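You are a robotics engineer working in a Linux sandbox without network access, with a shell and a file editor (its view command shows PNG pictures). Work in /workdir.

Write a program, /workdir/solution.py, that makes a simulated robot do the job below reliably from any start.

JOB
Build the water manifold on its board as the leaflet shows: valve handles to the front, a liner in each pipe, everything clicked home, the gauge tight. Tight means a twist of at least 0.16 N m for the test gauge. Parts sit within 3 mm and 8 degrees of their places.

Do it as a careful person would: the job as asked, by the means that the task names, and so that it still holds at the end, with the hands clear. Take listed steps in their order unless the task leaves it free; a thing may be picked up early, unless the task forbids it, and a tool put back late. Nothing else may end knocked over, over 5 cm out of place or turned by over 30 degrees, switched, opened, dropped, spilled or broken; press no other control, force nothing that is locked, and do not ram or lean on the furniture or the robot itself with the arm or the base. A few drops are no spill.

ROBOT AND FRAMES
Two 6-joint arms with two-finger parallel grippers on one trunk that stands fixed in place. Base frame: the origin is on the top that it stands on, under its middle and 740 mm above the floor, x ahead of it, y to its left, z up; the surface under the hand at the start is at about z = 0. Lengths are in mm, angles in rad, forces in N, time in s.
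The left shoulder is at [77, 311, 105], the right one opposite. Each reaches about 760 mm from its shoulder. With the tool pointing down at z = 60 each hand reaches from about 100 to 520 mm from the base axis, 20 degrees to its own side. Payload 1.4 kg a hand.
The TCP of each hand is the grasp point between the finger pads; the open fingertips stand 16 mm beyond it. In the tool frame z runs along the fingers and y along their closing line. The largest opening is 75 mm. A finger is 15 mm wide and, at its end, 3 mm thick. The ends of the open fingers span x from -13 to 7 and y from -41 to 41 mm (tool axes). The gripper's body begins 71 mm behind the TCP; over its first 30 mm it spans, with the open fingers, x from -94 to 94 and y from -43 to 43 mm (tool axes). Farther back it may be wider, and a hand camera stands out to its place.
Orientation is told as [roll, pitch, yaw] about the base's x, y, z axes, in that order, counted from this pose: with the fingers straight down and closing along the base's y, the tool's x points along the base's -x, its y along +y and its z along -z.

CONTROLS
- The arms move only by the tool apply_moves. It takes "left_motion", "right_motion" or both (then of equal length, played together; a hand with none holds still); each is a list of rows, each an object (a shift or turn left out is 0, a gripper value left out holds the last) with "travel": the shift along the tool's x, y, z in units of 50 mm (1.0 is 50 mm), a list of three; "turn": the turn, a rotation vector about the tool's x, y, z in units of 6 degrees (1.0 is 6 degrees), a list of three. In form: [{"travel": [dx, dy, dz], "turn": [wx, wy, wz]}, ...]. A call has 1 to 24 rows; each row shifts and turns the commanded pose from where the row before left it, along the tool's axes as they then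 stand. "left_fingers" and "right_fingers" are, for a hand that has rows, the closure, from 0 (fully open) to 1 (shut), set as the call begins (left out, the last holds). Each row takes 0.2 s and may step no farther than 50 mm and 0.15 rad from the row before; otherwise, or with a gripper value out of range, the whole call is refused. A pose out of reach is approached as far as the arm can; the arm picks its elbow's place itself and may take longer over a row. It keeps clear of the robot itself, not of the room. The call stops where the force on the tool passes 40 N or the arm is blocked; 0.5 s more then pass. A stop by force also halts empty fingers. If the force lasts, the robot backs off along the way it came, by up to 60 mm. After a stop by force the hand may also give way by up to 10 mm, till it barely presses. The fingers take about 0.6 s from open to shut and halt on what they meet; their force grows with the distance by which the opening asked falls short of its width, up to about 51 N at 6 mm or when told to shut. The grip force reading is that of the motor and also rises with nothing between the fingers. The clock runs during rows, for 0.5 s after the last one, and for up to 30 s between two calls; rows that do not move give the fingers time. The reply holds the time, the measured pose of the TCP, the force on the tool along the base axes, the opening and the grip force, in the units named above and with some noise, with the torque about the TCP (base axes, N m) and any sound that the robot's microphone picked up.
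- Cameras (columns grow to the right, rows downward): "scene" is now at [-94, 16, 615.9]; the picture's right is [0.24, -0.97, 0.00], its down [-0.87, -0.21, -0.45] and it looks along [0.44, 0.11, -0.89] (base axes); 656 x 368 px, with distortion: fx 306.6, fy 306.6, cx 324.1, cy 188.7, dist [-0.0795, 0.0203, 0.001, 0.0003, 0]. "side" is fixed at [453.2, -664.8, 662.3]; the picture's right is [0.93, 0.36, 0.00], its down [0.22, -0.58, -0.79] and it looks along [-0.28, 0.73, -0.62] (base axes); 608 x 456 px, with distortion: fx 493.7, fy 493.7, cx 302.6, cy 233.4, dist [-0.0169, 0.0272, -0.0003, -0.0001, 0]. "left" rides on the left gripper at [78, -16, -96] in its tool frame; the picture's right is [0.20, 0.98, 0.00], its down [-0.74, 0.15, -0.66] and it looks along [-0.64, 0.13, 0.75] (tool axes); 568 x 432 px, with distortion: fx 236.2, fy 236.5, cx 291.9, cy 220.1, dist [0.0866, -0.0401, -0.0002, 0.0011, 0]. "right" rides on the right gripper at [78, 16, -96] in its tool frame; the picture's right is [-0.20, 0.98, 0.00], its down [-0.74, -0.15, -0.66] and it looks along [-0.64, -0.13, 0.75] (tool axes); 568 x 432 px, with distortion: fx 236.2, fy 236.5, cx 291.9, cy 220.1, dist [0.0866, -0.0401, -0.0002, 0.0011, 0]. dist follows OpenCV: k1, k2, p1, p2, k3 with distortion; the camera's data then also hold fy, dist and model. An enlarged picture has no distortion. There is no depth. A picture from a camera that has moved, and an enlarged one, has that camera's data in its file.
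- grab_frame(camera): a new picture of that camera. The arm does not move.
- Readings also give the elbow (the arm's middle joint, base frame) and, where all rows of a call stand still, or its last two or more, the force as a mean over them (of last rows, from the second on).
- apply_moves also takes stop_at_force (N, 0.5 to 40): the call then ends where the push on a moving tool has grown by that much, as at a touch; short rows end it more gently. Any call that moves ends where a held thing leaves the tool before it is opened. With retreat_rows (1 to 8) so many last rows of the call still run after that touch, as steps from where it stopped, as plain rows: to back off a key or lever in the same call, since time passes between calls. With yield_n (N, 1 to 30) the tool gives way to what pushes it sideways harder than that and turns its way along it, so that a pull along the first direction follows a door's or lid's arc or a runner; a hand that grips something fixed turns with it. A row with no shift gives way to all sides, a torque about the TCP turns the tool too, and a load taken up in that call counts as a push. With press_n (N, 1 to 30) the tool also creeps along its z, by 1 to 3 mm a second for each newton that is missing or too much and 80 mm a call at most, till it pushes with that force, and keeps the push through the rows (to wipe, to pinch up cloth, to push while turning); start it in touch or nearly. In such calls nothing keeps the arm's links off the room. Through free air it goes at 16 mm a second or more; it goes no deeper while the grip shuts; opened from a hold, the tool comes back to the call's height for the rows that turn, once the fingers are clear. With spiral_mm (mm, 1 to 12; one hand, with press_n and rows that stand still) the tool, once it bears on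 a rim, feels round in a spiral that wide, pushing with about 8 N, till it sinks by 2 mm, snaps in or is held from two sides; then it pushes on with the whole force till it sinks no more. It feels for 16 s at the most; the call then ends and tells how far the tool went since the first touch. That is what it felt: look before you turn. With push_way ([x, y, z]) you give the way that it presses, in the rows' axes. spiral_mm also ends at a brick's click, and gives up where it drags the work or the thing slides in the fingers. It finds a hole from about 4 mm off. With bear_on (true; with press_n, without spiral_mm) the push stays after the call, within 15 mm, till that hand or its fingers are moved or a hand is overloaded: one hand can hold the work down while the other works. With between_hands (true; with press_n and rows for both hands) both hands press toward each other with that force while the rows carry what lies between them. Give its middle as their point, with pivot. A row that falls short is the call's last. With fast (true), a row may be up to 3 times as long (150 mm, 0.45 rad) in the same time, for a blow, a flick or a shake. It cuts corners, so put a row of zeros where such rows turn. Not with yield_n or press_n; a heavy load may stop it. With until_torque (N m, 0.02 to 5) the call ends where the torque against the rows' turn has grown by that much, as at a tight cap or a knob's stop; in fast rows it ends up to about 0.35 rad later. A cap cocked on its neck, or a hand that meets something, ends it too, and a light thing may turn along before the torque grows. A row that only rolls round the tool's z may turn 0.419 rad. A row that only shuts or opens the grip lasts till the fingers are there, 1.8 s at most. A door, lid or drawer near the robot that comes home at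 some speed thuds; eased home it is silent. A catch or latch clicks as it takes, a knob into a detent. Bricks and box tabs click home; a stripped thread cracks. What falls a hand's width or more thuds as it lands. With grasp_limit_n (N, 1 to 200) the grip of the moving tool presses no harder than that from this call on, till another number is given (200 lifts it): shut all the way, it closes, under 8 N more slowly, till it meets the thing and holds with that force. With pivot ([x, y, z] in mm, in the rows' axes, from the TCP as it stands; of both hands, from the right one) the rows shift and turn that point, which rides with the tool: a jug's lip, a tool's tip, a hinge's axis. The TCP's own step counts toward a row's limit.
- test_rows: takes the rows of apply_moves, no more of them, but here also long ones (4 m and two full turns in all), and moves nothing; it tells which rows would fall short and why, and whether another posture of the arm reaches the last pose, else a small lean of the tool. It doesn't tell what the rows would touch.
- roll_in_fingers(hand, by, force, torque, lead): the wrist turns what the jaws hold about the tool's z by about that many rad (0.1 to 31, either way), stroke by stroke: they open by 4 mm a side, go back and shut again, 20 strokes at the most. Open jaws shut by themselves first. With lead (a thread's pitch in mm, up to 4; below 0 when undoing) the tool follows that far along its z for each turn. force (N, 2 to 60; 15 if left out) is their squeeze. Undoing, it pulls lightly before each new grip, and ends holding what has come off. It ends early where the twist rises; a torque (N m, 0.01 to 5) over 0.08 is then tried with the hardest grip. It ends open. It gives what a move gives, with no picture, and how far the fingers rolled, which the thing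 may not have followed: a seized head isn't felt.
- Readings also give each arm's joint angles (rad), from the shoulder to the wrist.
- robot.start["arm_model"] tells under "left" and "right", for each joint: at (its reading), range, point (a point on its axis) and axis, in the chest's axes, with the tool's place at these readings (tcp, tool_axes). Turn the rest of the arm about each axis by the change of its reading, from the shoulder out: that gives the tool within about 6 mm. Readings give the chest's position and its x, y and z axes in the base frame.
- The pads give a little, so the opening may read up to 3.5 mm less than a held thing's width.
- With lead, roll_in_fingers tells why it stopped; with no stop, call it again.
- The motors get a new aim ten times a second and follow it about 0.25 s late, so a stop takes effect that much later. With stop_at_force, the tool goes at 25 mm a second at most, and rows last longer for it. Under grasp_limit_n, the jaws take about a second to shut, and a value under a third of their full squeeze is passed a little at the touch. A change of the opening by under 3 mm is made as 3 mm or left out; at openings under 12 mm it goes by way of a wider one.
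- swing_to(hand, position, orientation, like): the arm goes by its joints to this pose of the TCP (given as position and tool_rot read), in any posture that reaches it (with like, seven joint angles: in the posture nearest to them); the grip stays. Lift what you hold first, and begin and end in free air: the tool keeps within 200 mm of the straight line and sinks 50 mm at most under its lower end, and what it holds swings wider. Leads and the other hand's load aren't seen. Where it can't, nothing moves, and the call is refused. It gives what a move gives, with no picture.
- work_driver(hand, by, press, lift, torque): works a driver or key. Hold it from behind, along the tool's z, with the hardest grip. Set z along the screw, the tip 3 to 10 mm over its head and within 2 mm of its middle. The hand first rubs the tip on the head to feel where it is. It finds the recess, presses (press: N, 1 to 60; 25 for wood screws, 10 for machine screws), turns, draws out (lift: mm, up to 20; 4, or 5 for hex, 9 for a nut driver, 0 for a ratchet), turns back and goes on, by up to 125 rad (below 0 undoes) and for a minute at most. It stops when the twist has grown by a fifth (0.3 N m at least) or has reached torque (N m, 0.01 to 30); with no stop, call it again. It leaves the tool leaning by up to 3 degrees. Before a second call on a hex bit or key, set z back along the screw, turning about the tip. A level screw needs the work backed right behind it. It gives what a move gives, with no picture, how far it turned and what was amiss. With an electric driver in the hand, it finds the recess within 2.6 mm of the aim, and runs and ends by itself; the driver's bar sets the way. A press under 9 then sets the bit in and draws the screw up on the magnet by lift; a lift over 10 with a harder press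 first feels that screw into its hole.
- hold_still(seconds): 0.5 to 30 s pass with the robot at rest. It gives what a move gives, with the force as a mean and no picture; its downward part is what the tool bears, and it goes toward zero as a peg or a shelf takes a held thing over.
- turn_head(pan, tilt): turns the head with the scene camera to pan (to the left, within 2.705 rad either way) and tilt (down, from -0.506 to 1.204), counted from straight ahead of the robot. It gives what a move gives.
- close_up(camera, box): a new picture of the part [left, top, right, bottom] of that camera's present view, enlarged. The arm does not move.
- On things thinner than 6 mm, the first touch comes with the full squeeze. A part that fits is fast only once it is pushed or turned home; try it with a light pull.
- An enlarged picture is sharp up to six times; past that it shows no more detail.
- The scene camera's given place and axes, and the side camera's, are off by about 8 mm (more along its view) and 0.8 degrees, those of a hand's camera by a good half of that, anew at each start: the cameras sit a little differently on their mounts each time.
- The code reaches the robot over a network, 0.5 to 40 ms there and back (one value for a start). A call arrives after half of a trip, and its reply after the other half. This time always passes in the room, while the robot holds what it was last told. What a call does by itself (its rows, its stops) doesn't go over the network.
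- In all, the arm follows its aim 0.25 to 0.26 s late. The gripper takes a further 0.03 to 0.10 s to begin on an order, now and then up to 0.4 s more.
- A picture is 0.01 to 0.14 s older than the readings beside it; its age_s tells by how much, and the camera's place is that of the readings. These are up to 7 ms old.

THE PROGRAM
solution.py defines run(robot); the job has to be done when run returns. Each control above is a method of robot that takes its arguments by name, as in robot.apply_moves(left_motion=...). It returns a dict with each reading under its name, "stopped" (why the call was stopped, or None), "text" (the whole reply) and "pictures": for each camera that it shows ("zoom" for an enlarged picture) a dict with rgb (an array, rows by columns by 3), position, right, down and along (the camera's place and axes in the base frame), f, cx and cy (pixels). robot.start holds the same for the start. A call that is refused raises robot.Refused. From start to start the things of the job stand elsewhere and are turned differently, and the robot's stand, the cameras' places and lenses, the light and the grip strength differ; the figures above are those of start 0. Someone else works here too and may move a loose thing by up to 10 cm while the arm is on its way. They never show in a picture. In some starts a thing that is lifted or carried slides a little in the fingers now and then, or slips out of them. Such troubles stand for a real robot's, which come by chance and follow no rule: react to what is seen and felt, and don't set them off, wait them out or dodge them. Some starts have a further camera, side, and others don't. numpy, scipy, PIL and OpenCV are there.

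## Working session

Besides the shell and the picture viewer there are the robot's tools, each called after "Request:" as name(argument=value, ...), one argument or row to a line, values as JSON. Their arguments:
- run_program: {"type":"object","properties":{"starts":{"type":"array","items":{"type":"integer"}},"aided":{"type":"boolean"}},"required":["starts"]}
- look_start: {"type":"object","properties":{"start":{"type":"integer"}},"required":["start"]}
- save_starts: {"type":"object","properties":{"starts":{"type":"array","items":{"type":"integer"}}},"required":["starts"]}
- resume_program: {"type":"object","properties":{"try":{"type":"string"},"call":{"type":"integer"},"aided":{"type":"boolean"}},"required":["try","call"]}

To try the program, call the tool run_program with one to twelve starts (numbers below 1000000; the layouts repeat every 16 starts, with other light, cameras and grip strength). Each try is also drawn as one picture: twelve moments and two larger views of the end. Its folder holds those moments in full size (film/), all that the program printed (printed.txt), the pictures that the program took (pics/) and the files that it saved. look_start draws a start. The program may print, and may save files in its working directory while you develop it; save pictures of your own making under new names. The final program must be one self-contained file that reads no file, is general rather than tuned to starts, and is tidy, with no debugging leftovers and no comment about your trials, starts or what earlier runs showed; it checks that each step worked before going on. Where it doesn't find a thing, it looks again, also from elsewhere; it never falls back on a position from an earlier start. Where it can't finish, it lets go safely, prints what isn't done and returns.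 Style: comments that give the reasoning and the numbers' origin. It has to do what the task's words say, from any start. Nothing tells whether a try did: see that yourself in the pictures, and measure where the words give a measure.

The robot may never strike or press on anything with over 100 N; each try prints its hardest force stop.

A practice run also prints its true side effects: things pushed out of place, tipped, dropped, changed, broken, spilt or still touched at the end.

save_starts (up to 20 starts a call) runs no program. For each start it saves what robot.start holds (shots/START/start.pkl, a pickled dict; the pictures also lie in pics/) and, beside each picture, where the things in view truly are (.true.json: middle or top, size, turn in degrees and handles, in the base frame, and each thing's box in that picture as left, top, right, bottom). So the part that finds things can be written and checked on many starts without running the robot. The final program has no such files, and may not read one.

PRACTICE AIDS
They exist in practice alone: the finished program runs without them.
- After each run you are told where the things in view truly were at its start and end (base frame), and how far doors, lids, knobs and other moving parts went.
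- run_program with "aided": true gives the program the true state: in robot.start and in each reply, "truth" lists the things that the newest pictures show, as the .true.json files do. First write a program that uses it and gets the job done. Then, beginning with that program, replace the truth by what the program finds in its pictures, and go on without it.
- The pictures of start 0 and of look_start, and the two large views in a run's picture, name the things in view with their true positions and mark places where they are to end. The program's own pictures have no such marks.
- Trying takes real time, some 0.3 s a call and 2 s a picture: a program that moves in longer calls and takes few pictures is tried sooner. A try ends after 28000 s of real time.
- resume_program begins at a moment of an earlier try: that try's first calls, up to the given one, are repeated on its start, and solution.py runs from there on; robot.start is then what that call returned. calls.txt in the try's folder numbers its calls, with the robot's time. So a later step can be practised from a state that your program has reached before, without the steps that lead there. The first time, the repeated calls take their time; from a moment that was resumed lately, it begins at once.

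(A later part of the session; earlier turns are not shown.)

```bash
cd /workdir; cat src/e_room.py src/f_rig.py
```

```text
# ---------------------------------------------------------------------------------------------
# Keeping clear of things
# ---------------------------------------------------------------------------------------------

class Room:
    """The height of all that stands on the table, as one arm has to keep clear of it."""
    CELL = 2.0
    CORNER = np.array([-560.0, -1000.0])
    WIDENINGS = np.array([0, 2, 4, 6, 10, 14, 20, 28])
    LOOSE_TOP = 66.0    # of the tallest loose thing, which someone may have put anywhere

    def __init__(self, world, hand, without=()):
        self.world, self.hand = world, hand
        frames = world.frames()
        solids = [carry(frames[name][0], solid.corners) for name, thing in world.things.items()
                  if name in frames and name not in without and thing.parent != hand for solid in thing.shape.solids]
        for arm in SIDE:
            poses = links(arm, world.true_posture(arm))
            solids += [carry(poses[link], shape.corners()) for link, shape in world.body[arm]
                       if link == 0 or arm not in (hand, *without)]
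        # The head's mast with its foot.
        solids += [56 * circle(12) + [0, 0, 70], np.array([(x, y, 900.0) for x in (-220, 25) for y in (-35, 35)])]
        heights = np.zeros((1000, 600), np.float32)
        for corners in sorted(solids, key=lambda c: c[:, 2].max()):
            outline = cv2.convexHull(np.int32((corners[:, :2] - self.CORNER) / self.CELL * 16))
            cv2.fillConvexPoly(heights, outline, float(corners[:, 2].max()), shift=4)
        # Beyond the job's own area there is the wall ahead, and higher furniture to the sides.
        x, y = (self.CORNER[i] + self.CELL * np.arange(n) for i, n in enumerate(heights.shape[::-1]))
        aside = abs(y - frames['board'][0][1, 3]) > 590
        heights[aside] = np.maximum(heights[aside], 230)
        heights[:, x > 600] = 900
        layers = [heights]
        for more in np.diff(self.WIDENINGS):
            size = int(2 * more / self.CELL) + 1
            layers.append(cv2.dilate(layers[-1], cv2.getStructuringElement(cv2.MORPH_ELLIPSE, (size, size))))
        self.heights = np.stack(layers, -1).reshape(-1, len(layers))

    def gaps(self, points, floor=0.0):
        """How far points are from anything, up to the last widening; below 0 inside it."""
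        cell = np.clip(np.rint((points[..., :2] - self.CORNER) / self.CELL).astype(int), 0, [599, 999])
        cell = cell[..., 1] * 600 + cell[..., 0]
        gaps = np.full(cell.shape, float(self.WIDENINGS[-1]))
        near = points[..., 2] < self.heights[cell, -1] + self.WIDENINGS[-1]
        gaps[near] = np.minimum(points[near][:, 2:] - self.heights[cell[near]], self.WIDENINGS + 1).max(-1)
        return np.minimum(gaps, points[..., 2] - floor)

    def clearance(self, q, opening, load=None, floor=0.0):
        """For each true posture, the least gap at the fingertips and that at all the rest.

        The load is a held shape with its pose in the tool; it counts with the fingertips.
        """
        poses = links(self.hand, q)
        fingers = np.vstack([self.world.things[f'{self.hand} finger {sign}'].shape.skin(9)
                             + [0, sign * opening / 2, 0] for sign in (-1, 1)])
        tips = fingers[fingers[:, 2] > -16]
        if load:
            tips = np.vstack([tips, carry(load[1], load[0].skin(12))])
        rest = [carry(poses[6], fingers[fingers[:, 2] <= -16])]
        rest += [carry(poses[link], shape.skin(16 if link == 6 else 26))
                 for link, shape in self.world.body[self.hand] if link > 2]
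        tips, rest = carry(poses[6], tips), np.concatenate(rest, 1)
        gaps = self.gaps(rest, floor).min(1)
        # The hand against its own upper arm, taken as a rod of 45 mm radius.
        own = carry(inverse(poses[1]), np.concatenate([tips[:, ::3], rest[:, ::3]], 1))
        own[..., 2] -= np.clip(own[..., 2], 0, 264)
        gaps = np.minimum(gaps, length(own).min(1) - 45)
        for link, shape in self.world.body[self.hand][:2]:
            points = carry(poses[link], shape.skin(26))
            away = length(points[..., :2] - arm_base(self.hand)[:2, 3]) > 95
            gaps = np.minimum(gaps, self.gaps(points).min(1, where=away, initial=99))
        return self.gaps(tips, floor).min(1), gaps

    def route(self, start, goal, opening, load=None):
        """Postures that lead from start to goal in straight joint moves, or None.

        A moving arm strays by a centimetre or so, hence 18 mm of room, less only near the ends.
        """
        def gap(q):
            return np.minimum(*self.clearance(q, opening, load, self.LOOSE_TOP))

        ends = np.array([start, goal])
        end_points, end_gaps = tool_pose(self.hand, ends)[:, :3, 3], gap(ends)

        def free(a, b):
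            q = np.linspace(a, b, int(abs(b - a).max() / 0.025) + 2)
            from_ends = length(tool_pose(self.hand, q)[:, None, :3, 3] - end_points)
            return np.all(gap(q) >= np.minimum(18, (end_gaps - 2.5 + 0.2 * from_ends).min(1)))

        if free(start, goal):
            return [goal]
        random = self.world.random
        for stray in (0.15, 0.3, 0.6):
            # Leaning the upper arm back and opening the elbow and the wrist all raise the hand.
            nodes = start + np.clip(random.uniform(-0.5, 1.5, (60, 1)), 0, 1) * (goal - start)
            nodes += stray * (random.normal(size=(60, 6)) * 0.6 - np.array([0, 1, 0.5, 0.7, 0, 0]) * random.uniform(0, 2, (60, 1)))
            nodes = np.vstack([ends, nodes[(joint_room(nodes) > 0.05) & (abs(nodes[:, 4] - np.pi / 2) < 1.3) & (gap(nodes) >= 20)]])
            costs = length((nodes[:, None] - nodes) * [1, 1, 1, 0.6, 0.5, 0.3]) + 0.05
            checked = set()
            for _ in range(80):
                before = dijkstra(costs, indices=1, return_predecessors=True)[1]
                if before[0] < 0:
                    break
                path = [0]
                while path[-1] != 1:
                    path.append(before[path[-1]])
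                for leg in zip(path, path[1:]):
                    if leg not in checked and not free(*nodes[list(leg)]):
                        costs[leg] = costs[leg[::-1]] = 0
                        break
                    checked.add(leg)
                else:
                    return list(nodes[path[1:]])
        return None



# ---------------------------------------------------------------------------------------------
# Driving the arms and the cameras
# ---------------------------------------------------------------------------------------------

class Rig:
    """The robot's controls, in terms of joint postures, kept in step with the world."""
    # Raised above everything, and leaning out to the back, where the arm hides nothing.
    RAISED = np.array([-0.1, 1.3, 0.9, np.pi / 2, 0.0])
    PARKED = np.array([-2.25, 0.6, 0.7, 0.55, np.pi / 2, 0.0])
    FRICTION = 0.0045   # rad by which a joint stays behind its aim, measured in slow sweeps

    def __init__(self, robot):
        self.robot, self.world = robot, World()
        self.reply = robot.start
        self.world.note(robot.start)
        self.aim = dict(self.world.q)                       # the posture each arm is told to have
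        self.sag = {hand: np.zeros(6) for hand in SIDE}     # how far it stays from that, beyond friction
        self.weight = dict.fromkeys(SIDE, 0.0)              # of what it carries
        self.snaps = 0      # how many were heard, less the pops of parts that came loose again
        # Most of each first picture is the grey table, which gives the camera's white balance.
        # The lower part of a hand's picture shows the gripper.
        self.table_colour = {camera: np.median(picture['rgb'][:260 if camera in SIDE else None].reshape(-1, 3), 0)
                             for camera, picture in robot.start['pictures'].items()}

    def call(self, control, **arguments):
        reply = getattr(self.robot, control)(**arguments)
        if 'left_position' in reply:
            self.reply = reply
            self.world.note(reply)
            heard = ' '.join(line for line in reply['text'].splitlines() if line.startswith('heard'))
            self.snaps += ('snap' in heard or 'click' in heard) - ('pop' in heard)
            for name, thing in self.world.things.items():
                if thing.slot and thing.parent in SIDE and self.world.opening[thing.parent] < GRIPS[kind_of(name)].width - 5:
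                    self.lose_aim(thing.parent)
                    self.weight[thing.parent], thing.parent = 0.0, None
                    raise Trouble(f'the {name} slipped out of the fingers')
        return reply

    def lose_aim(self, hand):
        """After a stop or one of the robot's own routines, the arm is aimed at where it is."""
        self.aim[hand], self.sag[hand] = self.world.q[hand], np.zeros(6)

    def play(self, hand, postures, opening=None, **options):
        """Sends these postures as rows, split where a step is too long. Tells whether all ran."""
        if opening is not None:
            options[hand + '_fingers'] = float(np.clip(1 - opening / 75, 0, 1))
        rows, aims, last = [], [], self.aim[hand]
        for q in np.clip(postures, JOINT_LOW, JOINT_HIGH):
            step = as_six(inverse(tool_pose(hand, last)) @ tool_pose(hand, q))
            parts = int(max(length(step[:3]) / 46, length(step[3:]) / 0.142)) + 1
            for aim in np.linspace(last, q, parts + 1)[1:]:
                step = as_six(inverse(tool_pose(hand, last)) @ tool_pose(hand, aim))
                rows.append({'travel': (step[:3] / 50).tolist(), 'turn': (step[3:] / (6 * DEG)).tolist()})
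                aims.append(aim)
                last = aim
        for first in range(0, len(rows), 24):
            reply = self.call('apply_moves', **{hand + '_motion': rows[first:first + 24]}, **options)
            self.aim[hand] = aims[first:first + 24][-1]
            if reply['stopped']:
                self.lose_aim(hand)
                return False
        return True

    def leg(self, hand, a, b, pace):
        """Rows for a straight joint move that eases in and out, at most `pace` mm a row."""
        poses = tool_pose(hand, np.linspace(a, b, 12))
        steps = np.array([as_six(step) for step in inverse(poses[:-1]) @ poses[1:]])
        rate = 11 * max(length(steps[:, :3]).max() / pace, length(steps[:, 3:]).max() / 0.14)
        speeds = np.r_[0.4, np.ones(max(0, int(np.ceil(rate - 0.8)))), 0.4]
        return list(a + np.outer(np.cumsum(speeds) / speeds.sum(), b - a))

    def glide(self, hand, postures, pace=44, opening=None):
        rows, last = [], self.aim[hand]
        for q in postures:
            rows += self.leg(hand, last, q, pace)
            last = q
        return self.play(hand, rows + [last], opening)

    def lead(self, hand, q, push=0.0):
        """The aim that holds a posture, with the load, and with a push straight down."""
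        return q + self.sag[hand] + give(hand, self.world.true_posture(hand, q), (self.weight[hand] - push) * UP)

    def travel(self, hand, goal, opening=None, load=None):
        """Goes round all obstacles to a true posture."""
        world = self.world
        route = Room(world, hand).route(world.true_posture(hand), goal, opening or world.opening[hand], load)
        if route is None:
            raise Trouble(f'the {hand} arm has no free way')
        self.sag[hand] = np.clip(self.sag[hand], -0.015, 0.015)
        aims = [self.lead(hand, world.read_for(hand, q)) for q in route]
        if not self.glide(hand, aims, 32 if load else 44, None if load else opening):
            raise Trouble(f'the {hand} arm was stopped on its way')

    def park(self, hand):
        if abs(self.aim[hand] - self.PARKED).max() > 0.1:
            if 'board' in self.world.frames():
                self.travel(hand, self.world.true_posture(hand, self.PARKED))
            else:
                self.glide(hand, [np.r_[yaw, self.RAISED] for yaw in (self.aim[hand][0], -1.9)] + [self.PARKED])

    def reach(self, hand, poses):
        true = posture(hand, poses)
        if np.isnan(true).any():
            raise Trouble(f'the {hand} arm does not reach there')
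        return true

    def postures(self, hand, poses):
        """The readings at which the tool truly has these poses."""
        return self.world.read_for(hand, self.reach(hand, poses))

    def follow(self, hand, poses, push=0.0):
        """Takes the tool through true poses, each joint aimed ahead by its friction. Returns their lag."""
        path = self.postures(hand, poses)
        ways = path - np.vstack([self.world.q[hand]] * 3 + [path])[:-3]
        if not self.play(hand, self.lead(hand, path, push) + self.FRICTION * np.clip(ways / 0.004, -1, 1)):
            raise Trouble(f'the {hand} arm was stopped')
        return path[-1] - self.world.q[hand]

    def steer(self, hand, pose, pace=15, free=True):
        """Moves the tool in a straight line. In free air, what it misses by is learned as sag."""
        before, start = self.world.q[hand], self.world.pose(hand)
        step = as_six(inverse(start) @ pose)
        n = int(max(length(step[:3]) / pace, length(step[3:]) / 0.1)) + 1
        shares = np.r_[np.arange(1, n), n - 0.3, n] / n if n > 1 else [1.0]
        lag = self.follow(hand, np.array([start @ nudge(step * share) for share in shares]))
        if free:
            self.sag[hand] += np.where(abs(self.world.q[hand] - before) > 0.005, 0.7, 0.3) * lag

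    def servo(self, hand, pose, within, points=np.zeros((1, 3)), pace=15):
        """Steers until these points of the tool are so near their places sideways, and nearly so in height."""
        for _ in range(5):
            self.steer(hand, pose, pace)
            miss = carry(self.world.pose(hand), points) - carry(pose, points)
            if length(miss[:, :2]).max() < within and abs(miss[:, 2]).max() < 1 + within:
                break
        return miss

    def set_fingers(self, hand, opening, squeeze=200):
        self.play(hand, [self.aim[hand]], opening, grasp_limit_n=squeeze)
        return self.world.opening[hand]

    def press(self, hand, pose):
        """Pushes down toward a pose in steps of 5 N till a snap is heard, and eases off. Tells whether it was."""
        q, snaps, push = self.postures(hand, pose), self.snaps, 0
        # The robot itself stops at a reading of 40 N, so the last steps are smaller.
        while self.snaps <= snaps and push < 60 and length(self.reply[hand + '_force']) < 38.5:
            step = 5 if length(self.reply[hand + '_force']) < 32 else 2
            push += step
            if not self.play(hand, [self.lead(hand, q, push - step / 2), self.lead(hand, q, push)]):
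                return self.snaps > snaps
        self.play(hand, [self.lead(hand, q, rest) for rest in np.linspace(push, 1.5, 5)[1:]])
        return self.snaps > snaps

    def view(self, camera, picture=None):
        """A new picture, or the given one, ready for matching."""
        picture = picture or self.call('grab_frame', camera=camera)['pictures'][camera]
        self.world.age()
        if camera == 'scene':
            axes, _, back = np.linalg.svd(np.array([picture['right'], picture['down'], picture['along']], float).T)
            self.world.head = shift(*picture['position'])
            self.world.head[:3, :3] = axes @ back
        return View(camera, picture, self.table_colour[camera])

    def close_up(self, view, points):
        """An enlarged picture of the part of this view in which these points lie."""
        pixels = view.pixels(carry(inverse(self.world.pose(view.camera + ' camera')), points))
        low, high = np.clip(pixels.min(0), 0, view.size), np.clip(pixels.max(0), 0, view.size)
        half = view.size / 2 * np.clip(((high - low) / view.size).max(), 1 / 6, 1)
        middle = np.clip((low + high) / 2, half, view.size - half)
        reply = self.call('close_up', camera=view.camera, box=np.r_[middle - half, middle + half].tolist())
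        return View(view.camera, reply['pictures']['zoom'], self.table_colour[view.camera])
```

```bash
cd /workdir; cat src/g_find.py src/h_plan.py
```

```text
# ---------------------------------------------------------------------------------------------
# Finding things
# ---------------------------------------------------------------------------------------------

def kind_of(name):
    return name.split()[-1]


def around(point, reach):
    return point[0] - reach, point[0] + reach, point[1] - reach, point[1] + reach


class Finder:
    # Grid step and headings to try. The fixtures face the robot; loose things may lie anyhow.
    GRIDS = {
        'board': (8, np.arange(-20, 21, 2.5)), 'leaflet': (9, np.arange(-36, 37, 3)),
        'rack': (5, np.arange(-20, 21, 4)), 'bar': (6, np.arange(-180, 180, 3)),
        'clamp': (3, np.arange(0, 180, 10)), 'valve': (3, np.arange(0, 360, 60)),
        'gauge': (3, [0]), 'cap': (2.5, [0]), 'pipe': (2.5, [0]), 'liner': (2, [0]),
    }
    LOOSE = ['bar', 'first clamp', 'second clamp'] + [f'{c} {kind}' for kind in ('valve', 'cap') for c in OUTLETS]

    def __init__(self, rig):
        self.rig, self.world = rig, rig.world
        shapes = {'board': board_shape(), 'leaflet': leaflet_shape(), 'bar': bar_shape(),
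                  'pipe rack': rack_shape('wood', 20, 24), 'liner rack': rack_shape('brown', 17, 14),
                  'gauge': gauge_shape(), 'holder': holder_shape(),
                  'first clamp': clamp_shape(), 'second clamp': clamp_shape()}
        for colour in OUTLETS:
            shapes.update({colour + ' valve': valve_shape(colour), colour + ' pipe': pipe_shape(colour),
                           colour + ' liner': liner_shape(), colour + ' cap': cap_shape(colour)})
        for name, shape in shapes.items():
            self.world.add(name, shape)

    def known(self, name):
        return self.world.things[name].parent is not None

    def free_spot(self, name, pose):
        """Whether a thing could be at this pose without being inside another."""
        world, frames = self.world, self.world.frames()
        middle = carry(pose, world.things[name].shape.middle()[None])
        for other, shape, at, _ in world.screens(frames):
            point = carry(inverse(at), middle)[0]
            if other != name and any(np.all(s.planes[:, :3] @ point + s.planes[:, 3] < 0) for s in shape.solids):
                return False
        return True

    def turn_to_handle(self, view, name, frames):
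        """The turn about a valve's axis after which its handle meets most of its colour."""
        pose, camera = frames[name][0], frames[view.camera + ' camera'][0]
        *body, ring = self.world.things[name].shape.solids[:4]
        turns = spin(2, np.arange(0, 360, 3) * DEG)
        # Points toward the outer face; the inner one mirrors the brass.
        handle = np.array([(HANDLE_X - 1, y, z) for y in range(-7, 8, 2) for z in range(26, 60, 4)])
        points = carry(turns, handle).reshape(-1, 3)
        eye = (inverse(pose) @ camera)[:3, 3]
        # The ring and the leaflet may have the same colour; what is before them tells nothing either.
        beyond = 3 * points - 2 * eye
        blind = np.any([ring.hides(eye, beyond, 1)] + [solid.hides(eye, points, 0) for solid in body], 0)
        for other, shape, at, grow in self.world.screens(frames):
            if other != name:
                ends = beyond if other == 'leaflet' else points
                blind |= shape.hides((inverse(at) @ camera)[:3, 3], carry(inverse(at) @ pose, ends), grow)
        pixels = view.pixels(carry(inverse(camera) @ pose, points))
        tint = view.look_up(view.colour_maps(1), list(COLOURS).index(name.split()[0]), pixels)
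        scores = ((tint - 0.4) * ~blind).reshape(len(turns), -1).sum(1)
        return turns[sum(np.roll(scores, k) for k in range(-2, 3)).argmax()]

    def try_pose(self, name, view, parent, pose, spread):
        self.world.put(name, parent, pose, spread)
        if parent in SIDE:
            self.loosen(name, 3)
        return self.world.fit(view, [name])

    def choose(self, name, guesses, least=0.0):
        """Fits each guess (view, parent, pose, spread) and keeps the best, if it is good."""
        world, thing = self.world, self.world.things[name]
        best = None
        for view, parent, pose, spread in guesses:
            match = self.try_pose(name, view, parent, pose, spread)
            if kind_of(name) == 'valve' and parent == 'table' and match.good(name):
                turn = self.turn_to_handle(view, name, world.frames(match.state))
                pose = pose @ spin(2, match.state[thing.slot][5]) @ turn
                match = self.try_pose(name, view, parent, pose, (*spread[:5], 0.06))
            there = match.good(name) or (parent in SIDE and match.sound(name))
            if there and match.merit(name) > least and self.free_spot(name, world.frames(match.state)[name][0]):
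                best, least = (match, parent, pose), match.merit(name)
        thing.parent = None
        if best:
            thing.parent, thing.pose = best[1:]
            world.accept(best[0])
        return bool(best)

    def search(self, name, views, region):
        """Looks for a thing that stands somewhere in a region (x0, x1, y0, y1) of the table."""
        step, yaws = self.GRIDS[kind_of(name)]
        self.world.things[name].parent = None
        x, y = np.meshgrid(np.arange(*region[:2], step), np.arange(*region[2:], step))
        places = np.c_[x.ravel(), y.ravel(), np.full(x.size, GAUGE_REST * (name == 'gauge'))]
        turns = spin(2, np.array(yaws) * DEG)
        found = [(score, view, pose) for view in views
                 for score, pose in self.world.scan(view, self.world.things[name].shape, places, turns, step, 5)
                 if self.free_spot(name, pose)]
        found.sort(key=lambda entry: -entry[0])
        # The place is left wide open, so that it does not pull on the camera's errors.
        spread = (4 * step, 4 * step, 0.1, 0.002, 0.002, (yaws[1] - yaws[0]) * DEG if len(yaws) > 1 else 0)
        return self.choose(name, [(view, 'table', pose, spread) for score, view, pose in found[:4]
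                                  if score > 0.75 * found[0][0]])

    def share_in(self, view, name, frames):
        camera = frames[view.camera + ' camera'][0]
        return view.shows(carry(inverse(camera) @ frames[name][0], self.world.skin(name))).mean()

    def in_sight(self, view, without=()):
        """The known things that a view shows large enough to be told from chance edges."""
        world, frames = self.world, self.world.frames()
        eye = frames[view.camera + ' camera'][0][:3, 3]
        return [name for name, thing in world.things.items()
                if name in frames and thing.slot and thing.parent not in SIDE and name not in (*without, 'leaflet', 'holder')
                and self.share_in(view, name, frames) > 0.1
                and view.focal[0] * np.ptp(thing.shape.corners(), axis=0).max()
                > 28 * length(carry(frames[name][0], thing.shape.middle()[None])[0] - eye)]

    def settle(self, view, names):
        """Fixes the camera by these things together. Returns those that are where they were thought."""
        for _ in range(3):
            if not names:
                break
            match = self.world.fit(view, names)
            sound = [name for name in names if match.sound(name)]
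            if sound and all(name in sound or match.shown[name] <= 0.12 for name in names):
                if match.strain > 7:
                    break
                self.world.accept(match)
                return sound
            names = sound
        return []

    def fit_fingers(self, view):
        """The fingers, which always show, tell how the camera sits on the hand."""
        names = [f'{view.camera} finger {sign}' for sign in (-1, 1)]
        match = self.world.fit(view, names)
        if all(match.good(name) for name in names):
            self.world.accept(match)

    def find_board(self):
        for pan in (None, 0.0, 0.6, -0.6):
            if pan is not None:
                self.rig.call('turn_head', pan=pan, tilt=0.95)
            if self.search('board', [self.rig.view('scene')], (120, 460, -450, 450)):
                return
        raise Trouble('the board is not to be seen')

    def tiles(self):
        """The head camera's view of the job's area, and enlarged pictures that cover it."""
        rig, middle = self.rig, self.world.pose('board')[1, 3]
        rig.call('turn_head', pan=float(np.arctan2(middle, 400)), tilt=0.95)
        whole = rig.view('scene')
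        self.settle(whole, ['board'])
        tile = np.array([(x, y, z) for x in (-130, 130) for y in (-200, 200) for z in (0, 60)], float)
        tiles = [rig.close_up(whole, tile + [x, middle + y, 0]) for y in (0, 360, -360) for x in (170, 390)]
        for view in tiles[:2]:
            self.settle(view, ['board'])
        return whole, tiles

    def table_area(self):
        middle = self.world.pose('board')[1, 3]
        return 20, 560, middle - 580, middle + 580

    def fill_racks(self, tiles):
        """Finds each colour's pipe. The liners are all alike, and are looked at as they are taken."""
        spread = (0.4, 0.4, 0.3, 0.008, 0.008, 0)
        for colour, hole in zip(OUTLETS, RACK_HOLES):
            self.world.put(colour + ' liner', 'liner rack', shift(0, hole, LINER_REST), spread)
        frames = self.world.frames()
        view = max(tiles, key=lambda tile: self.share_in(tile, 'pipe rack', frames))
        for colour in sorted(OUTLETS, key='white'.__eq__):
            holes = [shift(0, hole, PIPE_REST) for hole in RACK_HOLES]
            self.choose(colour + ' pipe', [(view, 'pipe rack', pose, spread) for pose in holes
                                           if self.free_spot(colour + ' pipe', frames['pipe rack'][0] @ pose)])

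    def survey(self):
        """Finds everything with the head camera, while the arms are out of its way."""
        world = self.world
        for hand in SIDE:
            self.fit_fingers(self.rig.view(hand, self.rig.robot.start['pictures'][hand]))
            self.rig.park(hand)
        self.find_board()
        whole, tiles = self.tiles()
        middle = world.pose('board')[1, 3]
        self.search('leaflet', [whole], (330, 560, middle - 200, middle + 200))
        self.search('bar', [whole], (100, 520, middle - 250, middle + 250))
        for name in ['pipe rack', 'liner rack', 'gauge'] + self.LOOSE[1:]:
            self.search(name, tiles, self.table_area())
        if self.known('gauge'):
            world.put('holder', 'table', shift(*world.pose('gauge')[:2, 3]), np.zeros(6))
        if self.known('pipe rack') and self.known('liner rack'):
            self.fill_racks(tiles)

    def look_again(self):
        """Looks for all loose things that are lost, with the head camera."""
        for hand in SIDE:
            self.rig.park(hand)
        whole, tiles = self.tiles()
        for name in self.LOOSE:
            if not self.known(name):
                self.search(name, [whole] if name == 'bar' else tiles, self.table_area())

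    def spot(self, hand, name):
        """Takes a close look at a part before it is picked up, and at what stands next to it."""
        world = self.world
        view, place = self.rig.view(hand), world.pose(name)[:3, 3]
        loose = [other for other in self.in_sight(view) if other in self.LOOSE and world.things[other].parent == 'table']
        for other in loose:
            world.doubt(world.things[other].slot, (1, 1, 0, 0, 0, 0.1 * (kind_of(other) == 'valve')))
        sound = self.settle(view, self.in_sight(view))
        if name not in loose:
            rack = world.things[name].parent
            if name not in sound and kind_of(rack) == 'rack':
                world.doubt(world.things[rack].slot, (3, 6, 0, 0, 0, 0.02))
                sound = self.settle(view, [other for other in self.in_sight(view) if rack in (other, world.things[other].parent)])
            return name in sound
        for other in loose:
            was = world.pose(other)[:3, 3]
            if other == name or (other not in sound and length(was - place) < 110):
                self.search(other, [view], around(was, 25)) or self.search(other, [view], around(was, 130))
        return self.known(name)

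    def loosen(self, name, by):
        """A held part may shift and swivel in the plane of the fingers, hardly across it."""
        world, thing = self.world, self.world.things[name]
        moves = twist_map(inverse(thing.pose)) * [1, 0.15, 1, 0.004, 0.03, 0.004] * by
        world.cover[thing.slot, thing.slot] += moves @ moves.T
        world.doubt(thing.slot, (0, 0, 0, 0, 0, 0.03 * by * (kind_of(name) == 'valve')))

    def held(self, view, name):
        """Finds a part in the fingers, where it may have slid and swivelled. Tells whether it was seen."""
        world, thing, hand = self.world, self.world.things[name], view.camera
        self.loosen(name, 0.7)
        match = world.fit(view, [name])
        if match.sound(name) and match.edges[name] > 0.72 and match.strain < 3.5:
            world.accept(match)
            return True
        kept = world.state.copy(), world.cover.copy(), thing.pose
        tool, point = world.pose(hand), np.array(GRIPS[kind_of(name)].point, float)
        was = inverse(tool) @ world.pose(name)
        x, z = np.meshgrid(np.arange(-24, 17, 2.0), np.arange(-12, 33, 2.0))
        places = carry(tool, np.c_[x.ravel(), 0 * x.ravel() + carry(was, point[None])[0, 1], z.ravel()])
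        turns = tool @ spin(1, np.arange(-48, 49, 4) * DEG) @ was
        turns[:, :3, 3] = -turns[:, :3, :3] @ point
        poses = [was] + [inverse(tool) @ pose for _, pose in world.scan(view, thing.shape, places, turns, 2, 3)]
        # Another pose has to fit clearly better than the one that is known.
        least = match.merit(name) + 0.1 if match.sound(name) else 0.0
        if self.choose(name, [(view, hand, pose, np.zeros(6)) for pose in poses], least):
            return True
        (world.state, world.cover, thing.pose), thing.parent = kept, hand
        if match.sound(name):
            world.accept(match)
        return match.sound(name)

    def sight(self, hand, name):
        """Looks at a held part together with the things under it. Tells whether each was seen."""
        view = self.rig.view(hand)
        return bool(self.settle(view, self.in_sight(view))), self.held(view, name)


# ---------------------------------------------------------------------------------------------
# Choosing the hand and the grasp
# ---------------------------------------------------------------------------------------------

Grip = namedtuple('Grip', 'width point pad headings alike depth push')
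Move = namedtuple('Move', 'cost hand grasp parent seat')
HEADINGS = np.arange(0, 360, 15)
PITCHES = np.arange(-20, 61, 5)

# For each kind of part: its width in the fingers; a point of it, and the point of the pads (x, z)
# that goes there; the headings from which it can be taken; the turns that leave it looking the same;
# how deep it goes into its seat; and the hardest push that it may need.
GRIPS = {
    'bar': Grip(26, (0, -4, 15.5), (0, 3), (90, 270), (0,), CRADLE_TOP - CRADLE_FLOOR, 10),
    'clamp': Grip(24, (0, 0, 10), (0.5, 9), (0, 180), (0, 180), PIN_TOP - CRADLE_TOP, 35),
    'gauge': Grip(50, (0, 0, 38), (0, 0), HEADINGS, HEADINGS, 10.5, 5),
    'valve': Grip(26, (0, 0, 55), (-1, 0), (330, 345, 0, 15, 30), (0,), 20, 35),
    'pipe': Grip(15.8, (0, 0, 70), (-1, 0), HEADINGS, HEADINGS, 21, 35),
    'liner': Grip(15.2, (0, 0, 19.2), (1.5, 10.5), HEADINGS, HEADINGS, 18.5, 15),
    'cap': Grip(26, (0, 0, 20), (-1, 3), HEADINGS, HEADINGS, 22, 35),
}
SPARE = 14      # how much wider than a part the fingers go down round it
HOVER = 28      # how high over its seat's mouth a part arrives
DETOUR = 4      # the cost of setting a part down on its way


def grasps(kind):
    """The tool's pose in the part's frame, for each pitch and heading."""
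    grip = GRIPS[kind]
    return (shift(*grip.point) @ spin(2, HEADINGS * DEG) @ spin(1, np.pi - PITCHES[:, None] * DEG)
            @ shift(-grip.pad[0], 0, -grip.pad[1]))


class Planner:
    def __init__(self, world):
        self.world = world

    def rises(self, name, pose):
        """How far over its grasp the hand looks at a part, and how far it lifts it."""
        heights = carry(pose, self.world.things[name].shape.corners())[:, 2]
        tips = carry(pose, np.array([GRIPS[kind_of(name)].point]))[0, 2] - 17 + GRIPS[kind_of(name)].pad[1]
        return max(Room.LOOSE_TOP, heights.max()) + 14 - tips, (100 if kind_of(name) == 'pipe' else 80) - heights.min()

    def raised(self, hand, tools, rise):
        """Tool poses so much higher, leaning outward where the wrist would else be at its stop."""
        poses = shift(z=rise) @ tools
        wrist = self.world.read_for(hand, np.nan_to_num(posture(hand, poses), nan=1.0))[..., 3]
        out = poses[..., :2, 3] - arm_base(hand)[:2, 3]
        yaw = np.arctan2(out[..., 1], out[..., 0])
        turn = spin(2, yaw) @ spin(1, -np.clip(wrist + 0.16 - JOINT_HIGH[3], 0, 0.25)) @ spin(2, -yaw)
        poses[..., :3, :3] = (turn @ poses)[..., :3, :3]
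        return poses

    def rate(self, room, name, pose, stops, opening, push=0.0):
        """The cost of each grasp for a part at a pose: by the joints' room and the gaps round the hand.

        Each stop is a rise over the pose and the floor that the hand has to clear there.
        """
        hand, tools = room.hand, pose @ grasps(kind_of(name))
        costs = np.zeros(tools.shape[:2])
        for rise, floor in stops:
            true = posture(hand, self.raised(hand, tools, rise) if floor else shift(z=rise) @ tools)
            live = np.isfinite(costs) & (joint_room(true) > -0.1)
            costs[~live] = np.inf
            if not live.any():
                break
            true = true[live]
            read = self.world.read_for(hand, true)
            slack = joint_room(read) - 0.035
            if push and rise == stops[0][0]:
                slack = np.minimum(slack, joint_room(read + give(hand, read, -push * UP)))
            tips, rest = room.clearance(true, opening, None, floor)
            gap = np.minimum(tips - 2, rest - 4)
            cost = 0.5 * np.exp(-np.maximum(slack, 0) / 0.04) + 1.5 * np.exp(-np.maximum(gap, 0) / 4) + 0.1 * abs(true[:, 4:] - [np.pi / 2, 0]) @ [2, 0.5]
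            costs[live] += np.where((slack > 0) & (gap > 0), cost, np.inf)
        return costs

    def taking(self, room, name, pose, headings=None):
        look, lift = self.rises(name, pose)
        stops = [(3, 0), (25, 0), (look, Room.LOOSE_TOP), (lift, Room.LOOSE_TOP)]
        grip = GRIPS[kind_of(name)]
        costs = self.rate(room, name, pose, stops, grip.width + SPARE)
        if kind_of(name) == 'valve':    # its turn shows best with the handle toward the camera
            costs += 0.6 * np.sin(HEADINGS * DEG) ** 2
        return np.where(np.isin(HEADINGS, grip.headings if headings is None else headings), costs, np.inf)

    def seating(self, room, name, pose):
        grip = GRIPS[kind_of(name)]
        stops = [(11 if kind_of(name) == 'liner' else 4, 0), (grip.depth + 8, 0), (grip.depth + HOVER, 1)]
        # A pitched hand pushes with its weak wrist, and its camera sees the seat from the side.
        costs = self.rate(room, name, pose, stops, grip.width + 10, grip.push) + (PITCHES[:, None] / 25) ** 2
        if kind_of(name) == 'gauge':
            costs[PITCHES != 0] = np.inf
        return costs

    def best(self, hand, name, taking, leaving, parent, seat, turns):
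        """The cheapest grasp that serves at both ends, with the part left in any of these turns."""
        total = np.array([taking + np.roll(leaving, -list(HEADINGS).index(turn), 1) for turn in turns])
        turn, pitch, heading_ = np.unravel_index(total.argmin(), total.shape)
        return Move(total.min(), hand, grasps(kind_of(name))[pitch, heading_], parent, seat @ spin(2, turns[turn] * DEG))

    def resting_places(self, room):
        """A few places on the table with free room round them, the best for both arms first."""
        x, y = np.meshgrid(np.arange(130, 400, 10.0), np.arange(-450, 450, 10.0))
        places = np.c_[x.ravel(), y.ravel(), np.full(x.size, 30.0)]
        free = room.gaps(places[:, None] + np.vstack([20 * circle(6), 45 * circle(12)]) - [0, 0, 20], -30).min(1)
        reach = np.array([length(places[:, :2] - arm_base(hand)[:2, 3]) for hand in SIDE])
        costs = np.where((free > 0) & (reach.min(0) > 190), reach.max(0) - 4 * free, np.inf)
        for _ in range(4):
            place = places[costs.argmin()]
            if np.isfinite(costs.min()):
                yield shift(*place[:2])
            costs[length(places - place) < 70] = np.inf

    def plan(self, name, parent, seat, at_work, arrived):
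        """The next move of a part: to its seat, or else to a place from which it can be taken there."""
        world, grip = self.world, GRIPS[kind_of(name)]
        rooms = {hand: Room(world, hand, [name, *SIDE]) for hand in SIDE}
        # Changing arms takes time, so the one that is at work is preferred.
        taking = {hand: self.taking(rooms[hand], name, world.pose(name)) + 0.8 * (hand != at_work) for hand in SIDE}
        if arrived:     # over the part already, the hand keeps its turn unless another is much better
            alike = np.sum((world.pose(name) @ grasps(kind_of(name)))[..., :3, :3] * world.pose(at_work)[:3, :3], (2, 3))
            taking[at_work] += np.minimum(3 - alike, 1)
        seating = {hand: self.seating(rooms[hand], name, world.pose(parent) @ seat) for hand in SIDE}
        moves = [self.best(hand, name, taking[hand], seating[hand], parent, seat, grip.alike) for hand in SIDE]
        if min(move.cost for move in moves) > DETOUR + 2:
            for place in self.resting_places(rooms['left']):
                there = {hand: self.taking(rooms[hand], name, place, HEADINGS) for hand in SIDE}
                for turn in HEADINGS[::2] if len(grip.alike) < 3 else (0,):
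                    allowed = np.where(np.isin(HEADINGS, grip.headings), 0, np.inf)
                    onward = min(self.best(hand, name, np.roll(there[hand], -list(HEADINGS).index(turn), 1) + allowed,
                                           seating[hand], parent, seat, grip.alike).cost for hand in SIDE)
                    for hand in SIDE:
                        move = self.best(hand, name, taking[hand], there[hand], 'table', place,
                                         (turn,) if len(grip.alike) < 3 else grip.alike)
                        moves.append(move._replace(cost=move.cost + onward + DETOUR))
        if not arrived and min(move.cost for move in moves) == np.inf:
            # From afar a part's turn may be misjudged; any grasp will do to go and look.
            moves = [self.best(hand, name, self.taking(rooms[hand], name, world.pose(name), HEADINGS),
                               np.zeros_like(taking[hand]), parent, seat, (0,)) for hand in SIDE]
        move = min(moves, key=lambda move: move.cost)
        if not np.isfinite(move.cost):
            raise Trouble(f'no grasp takes the {name} to its place')
        return move
```

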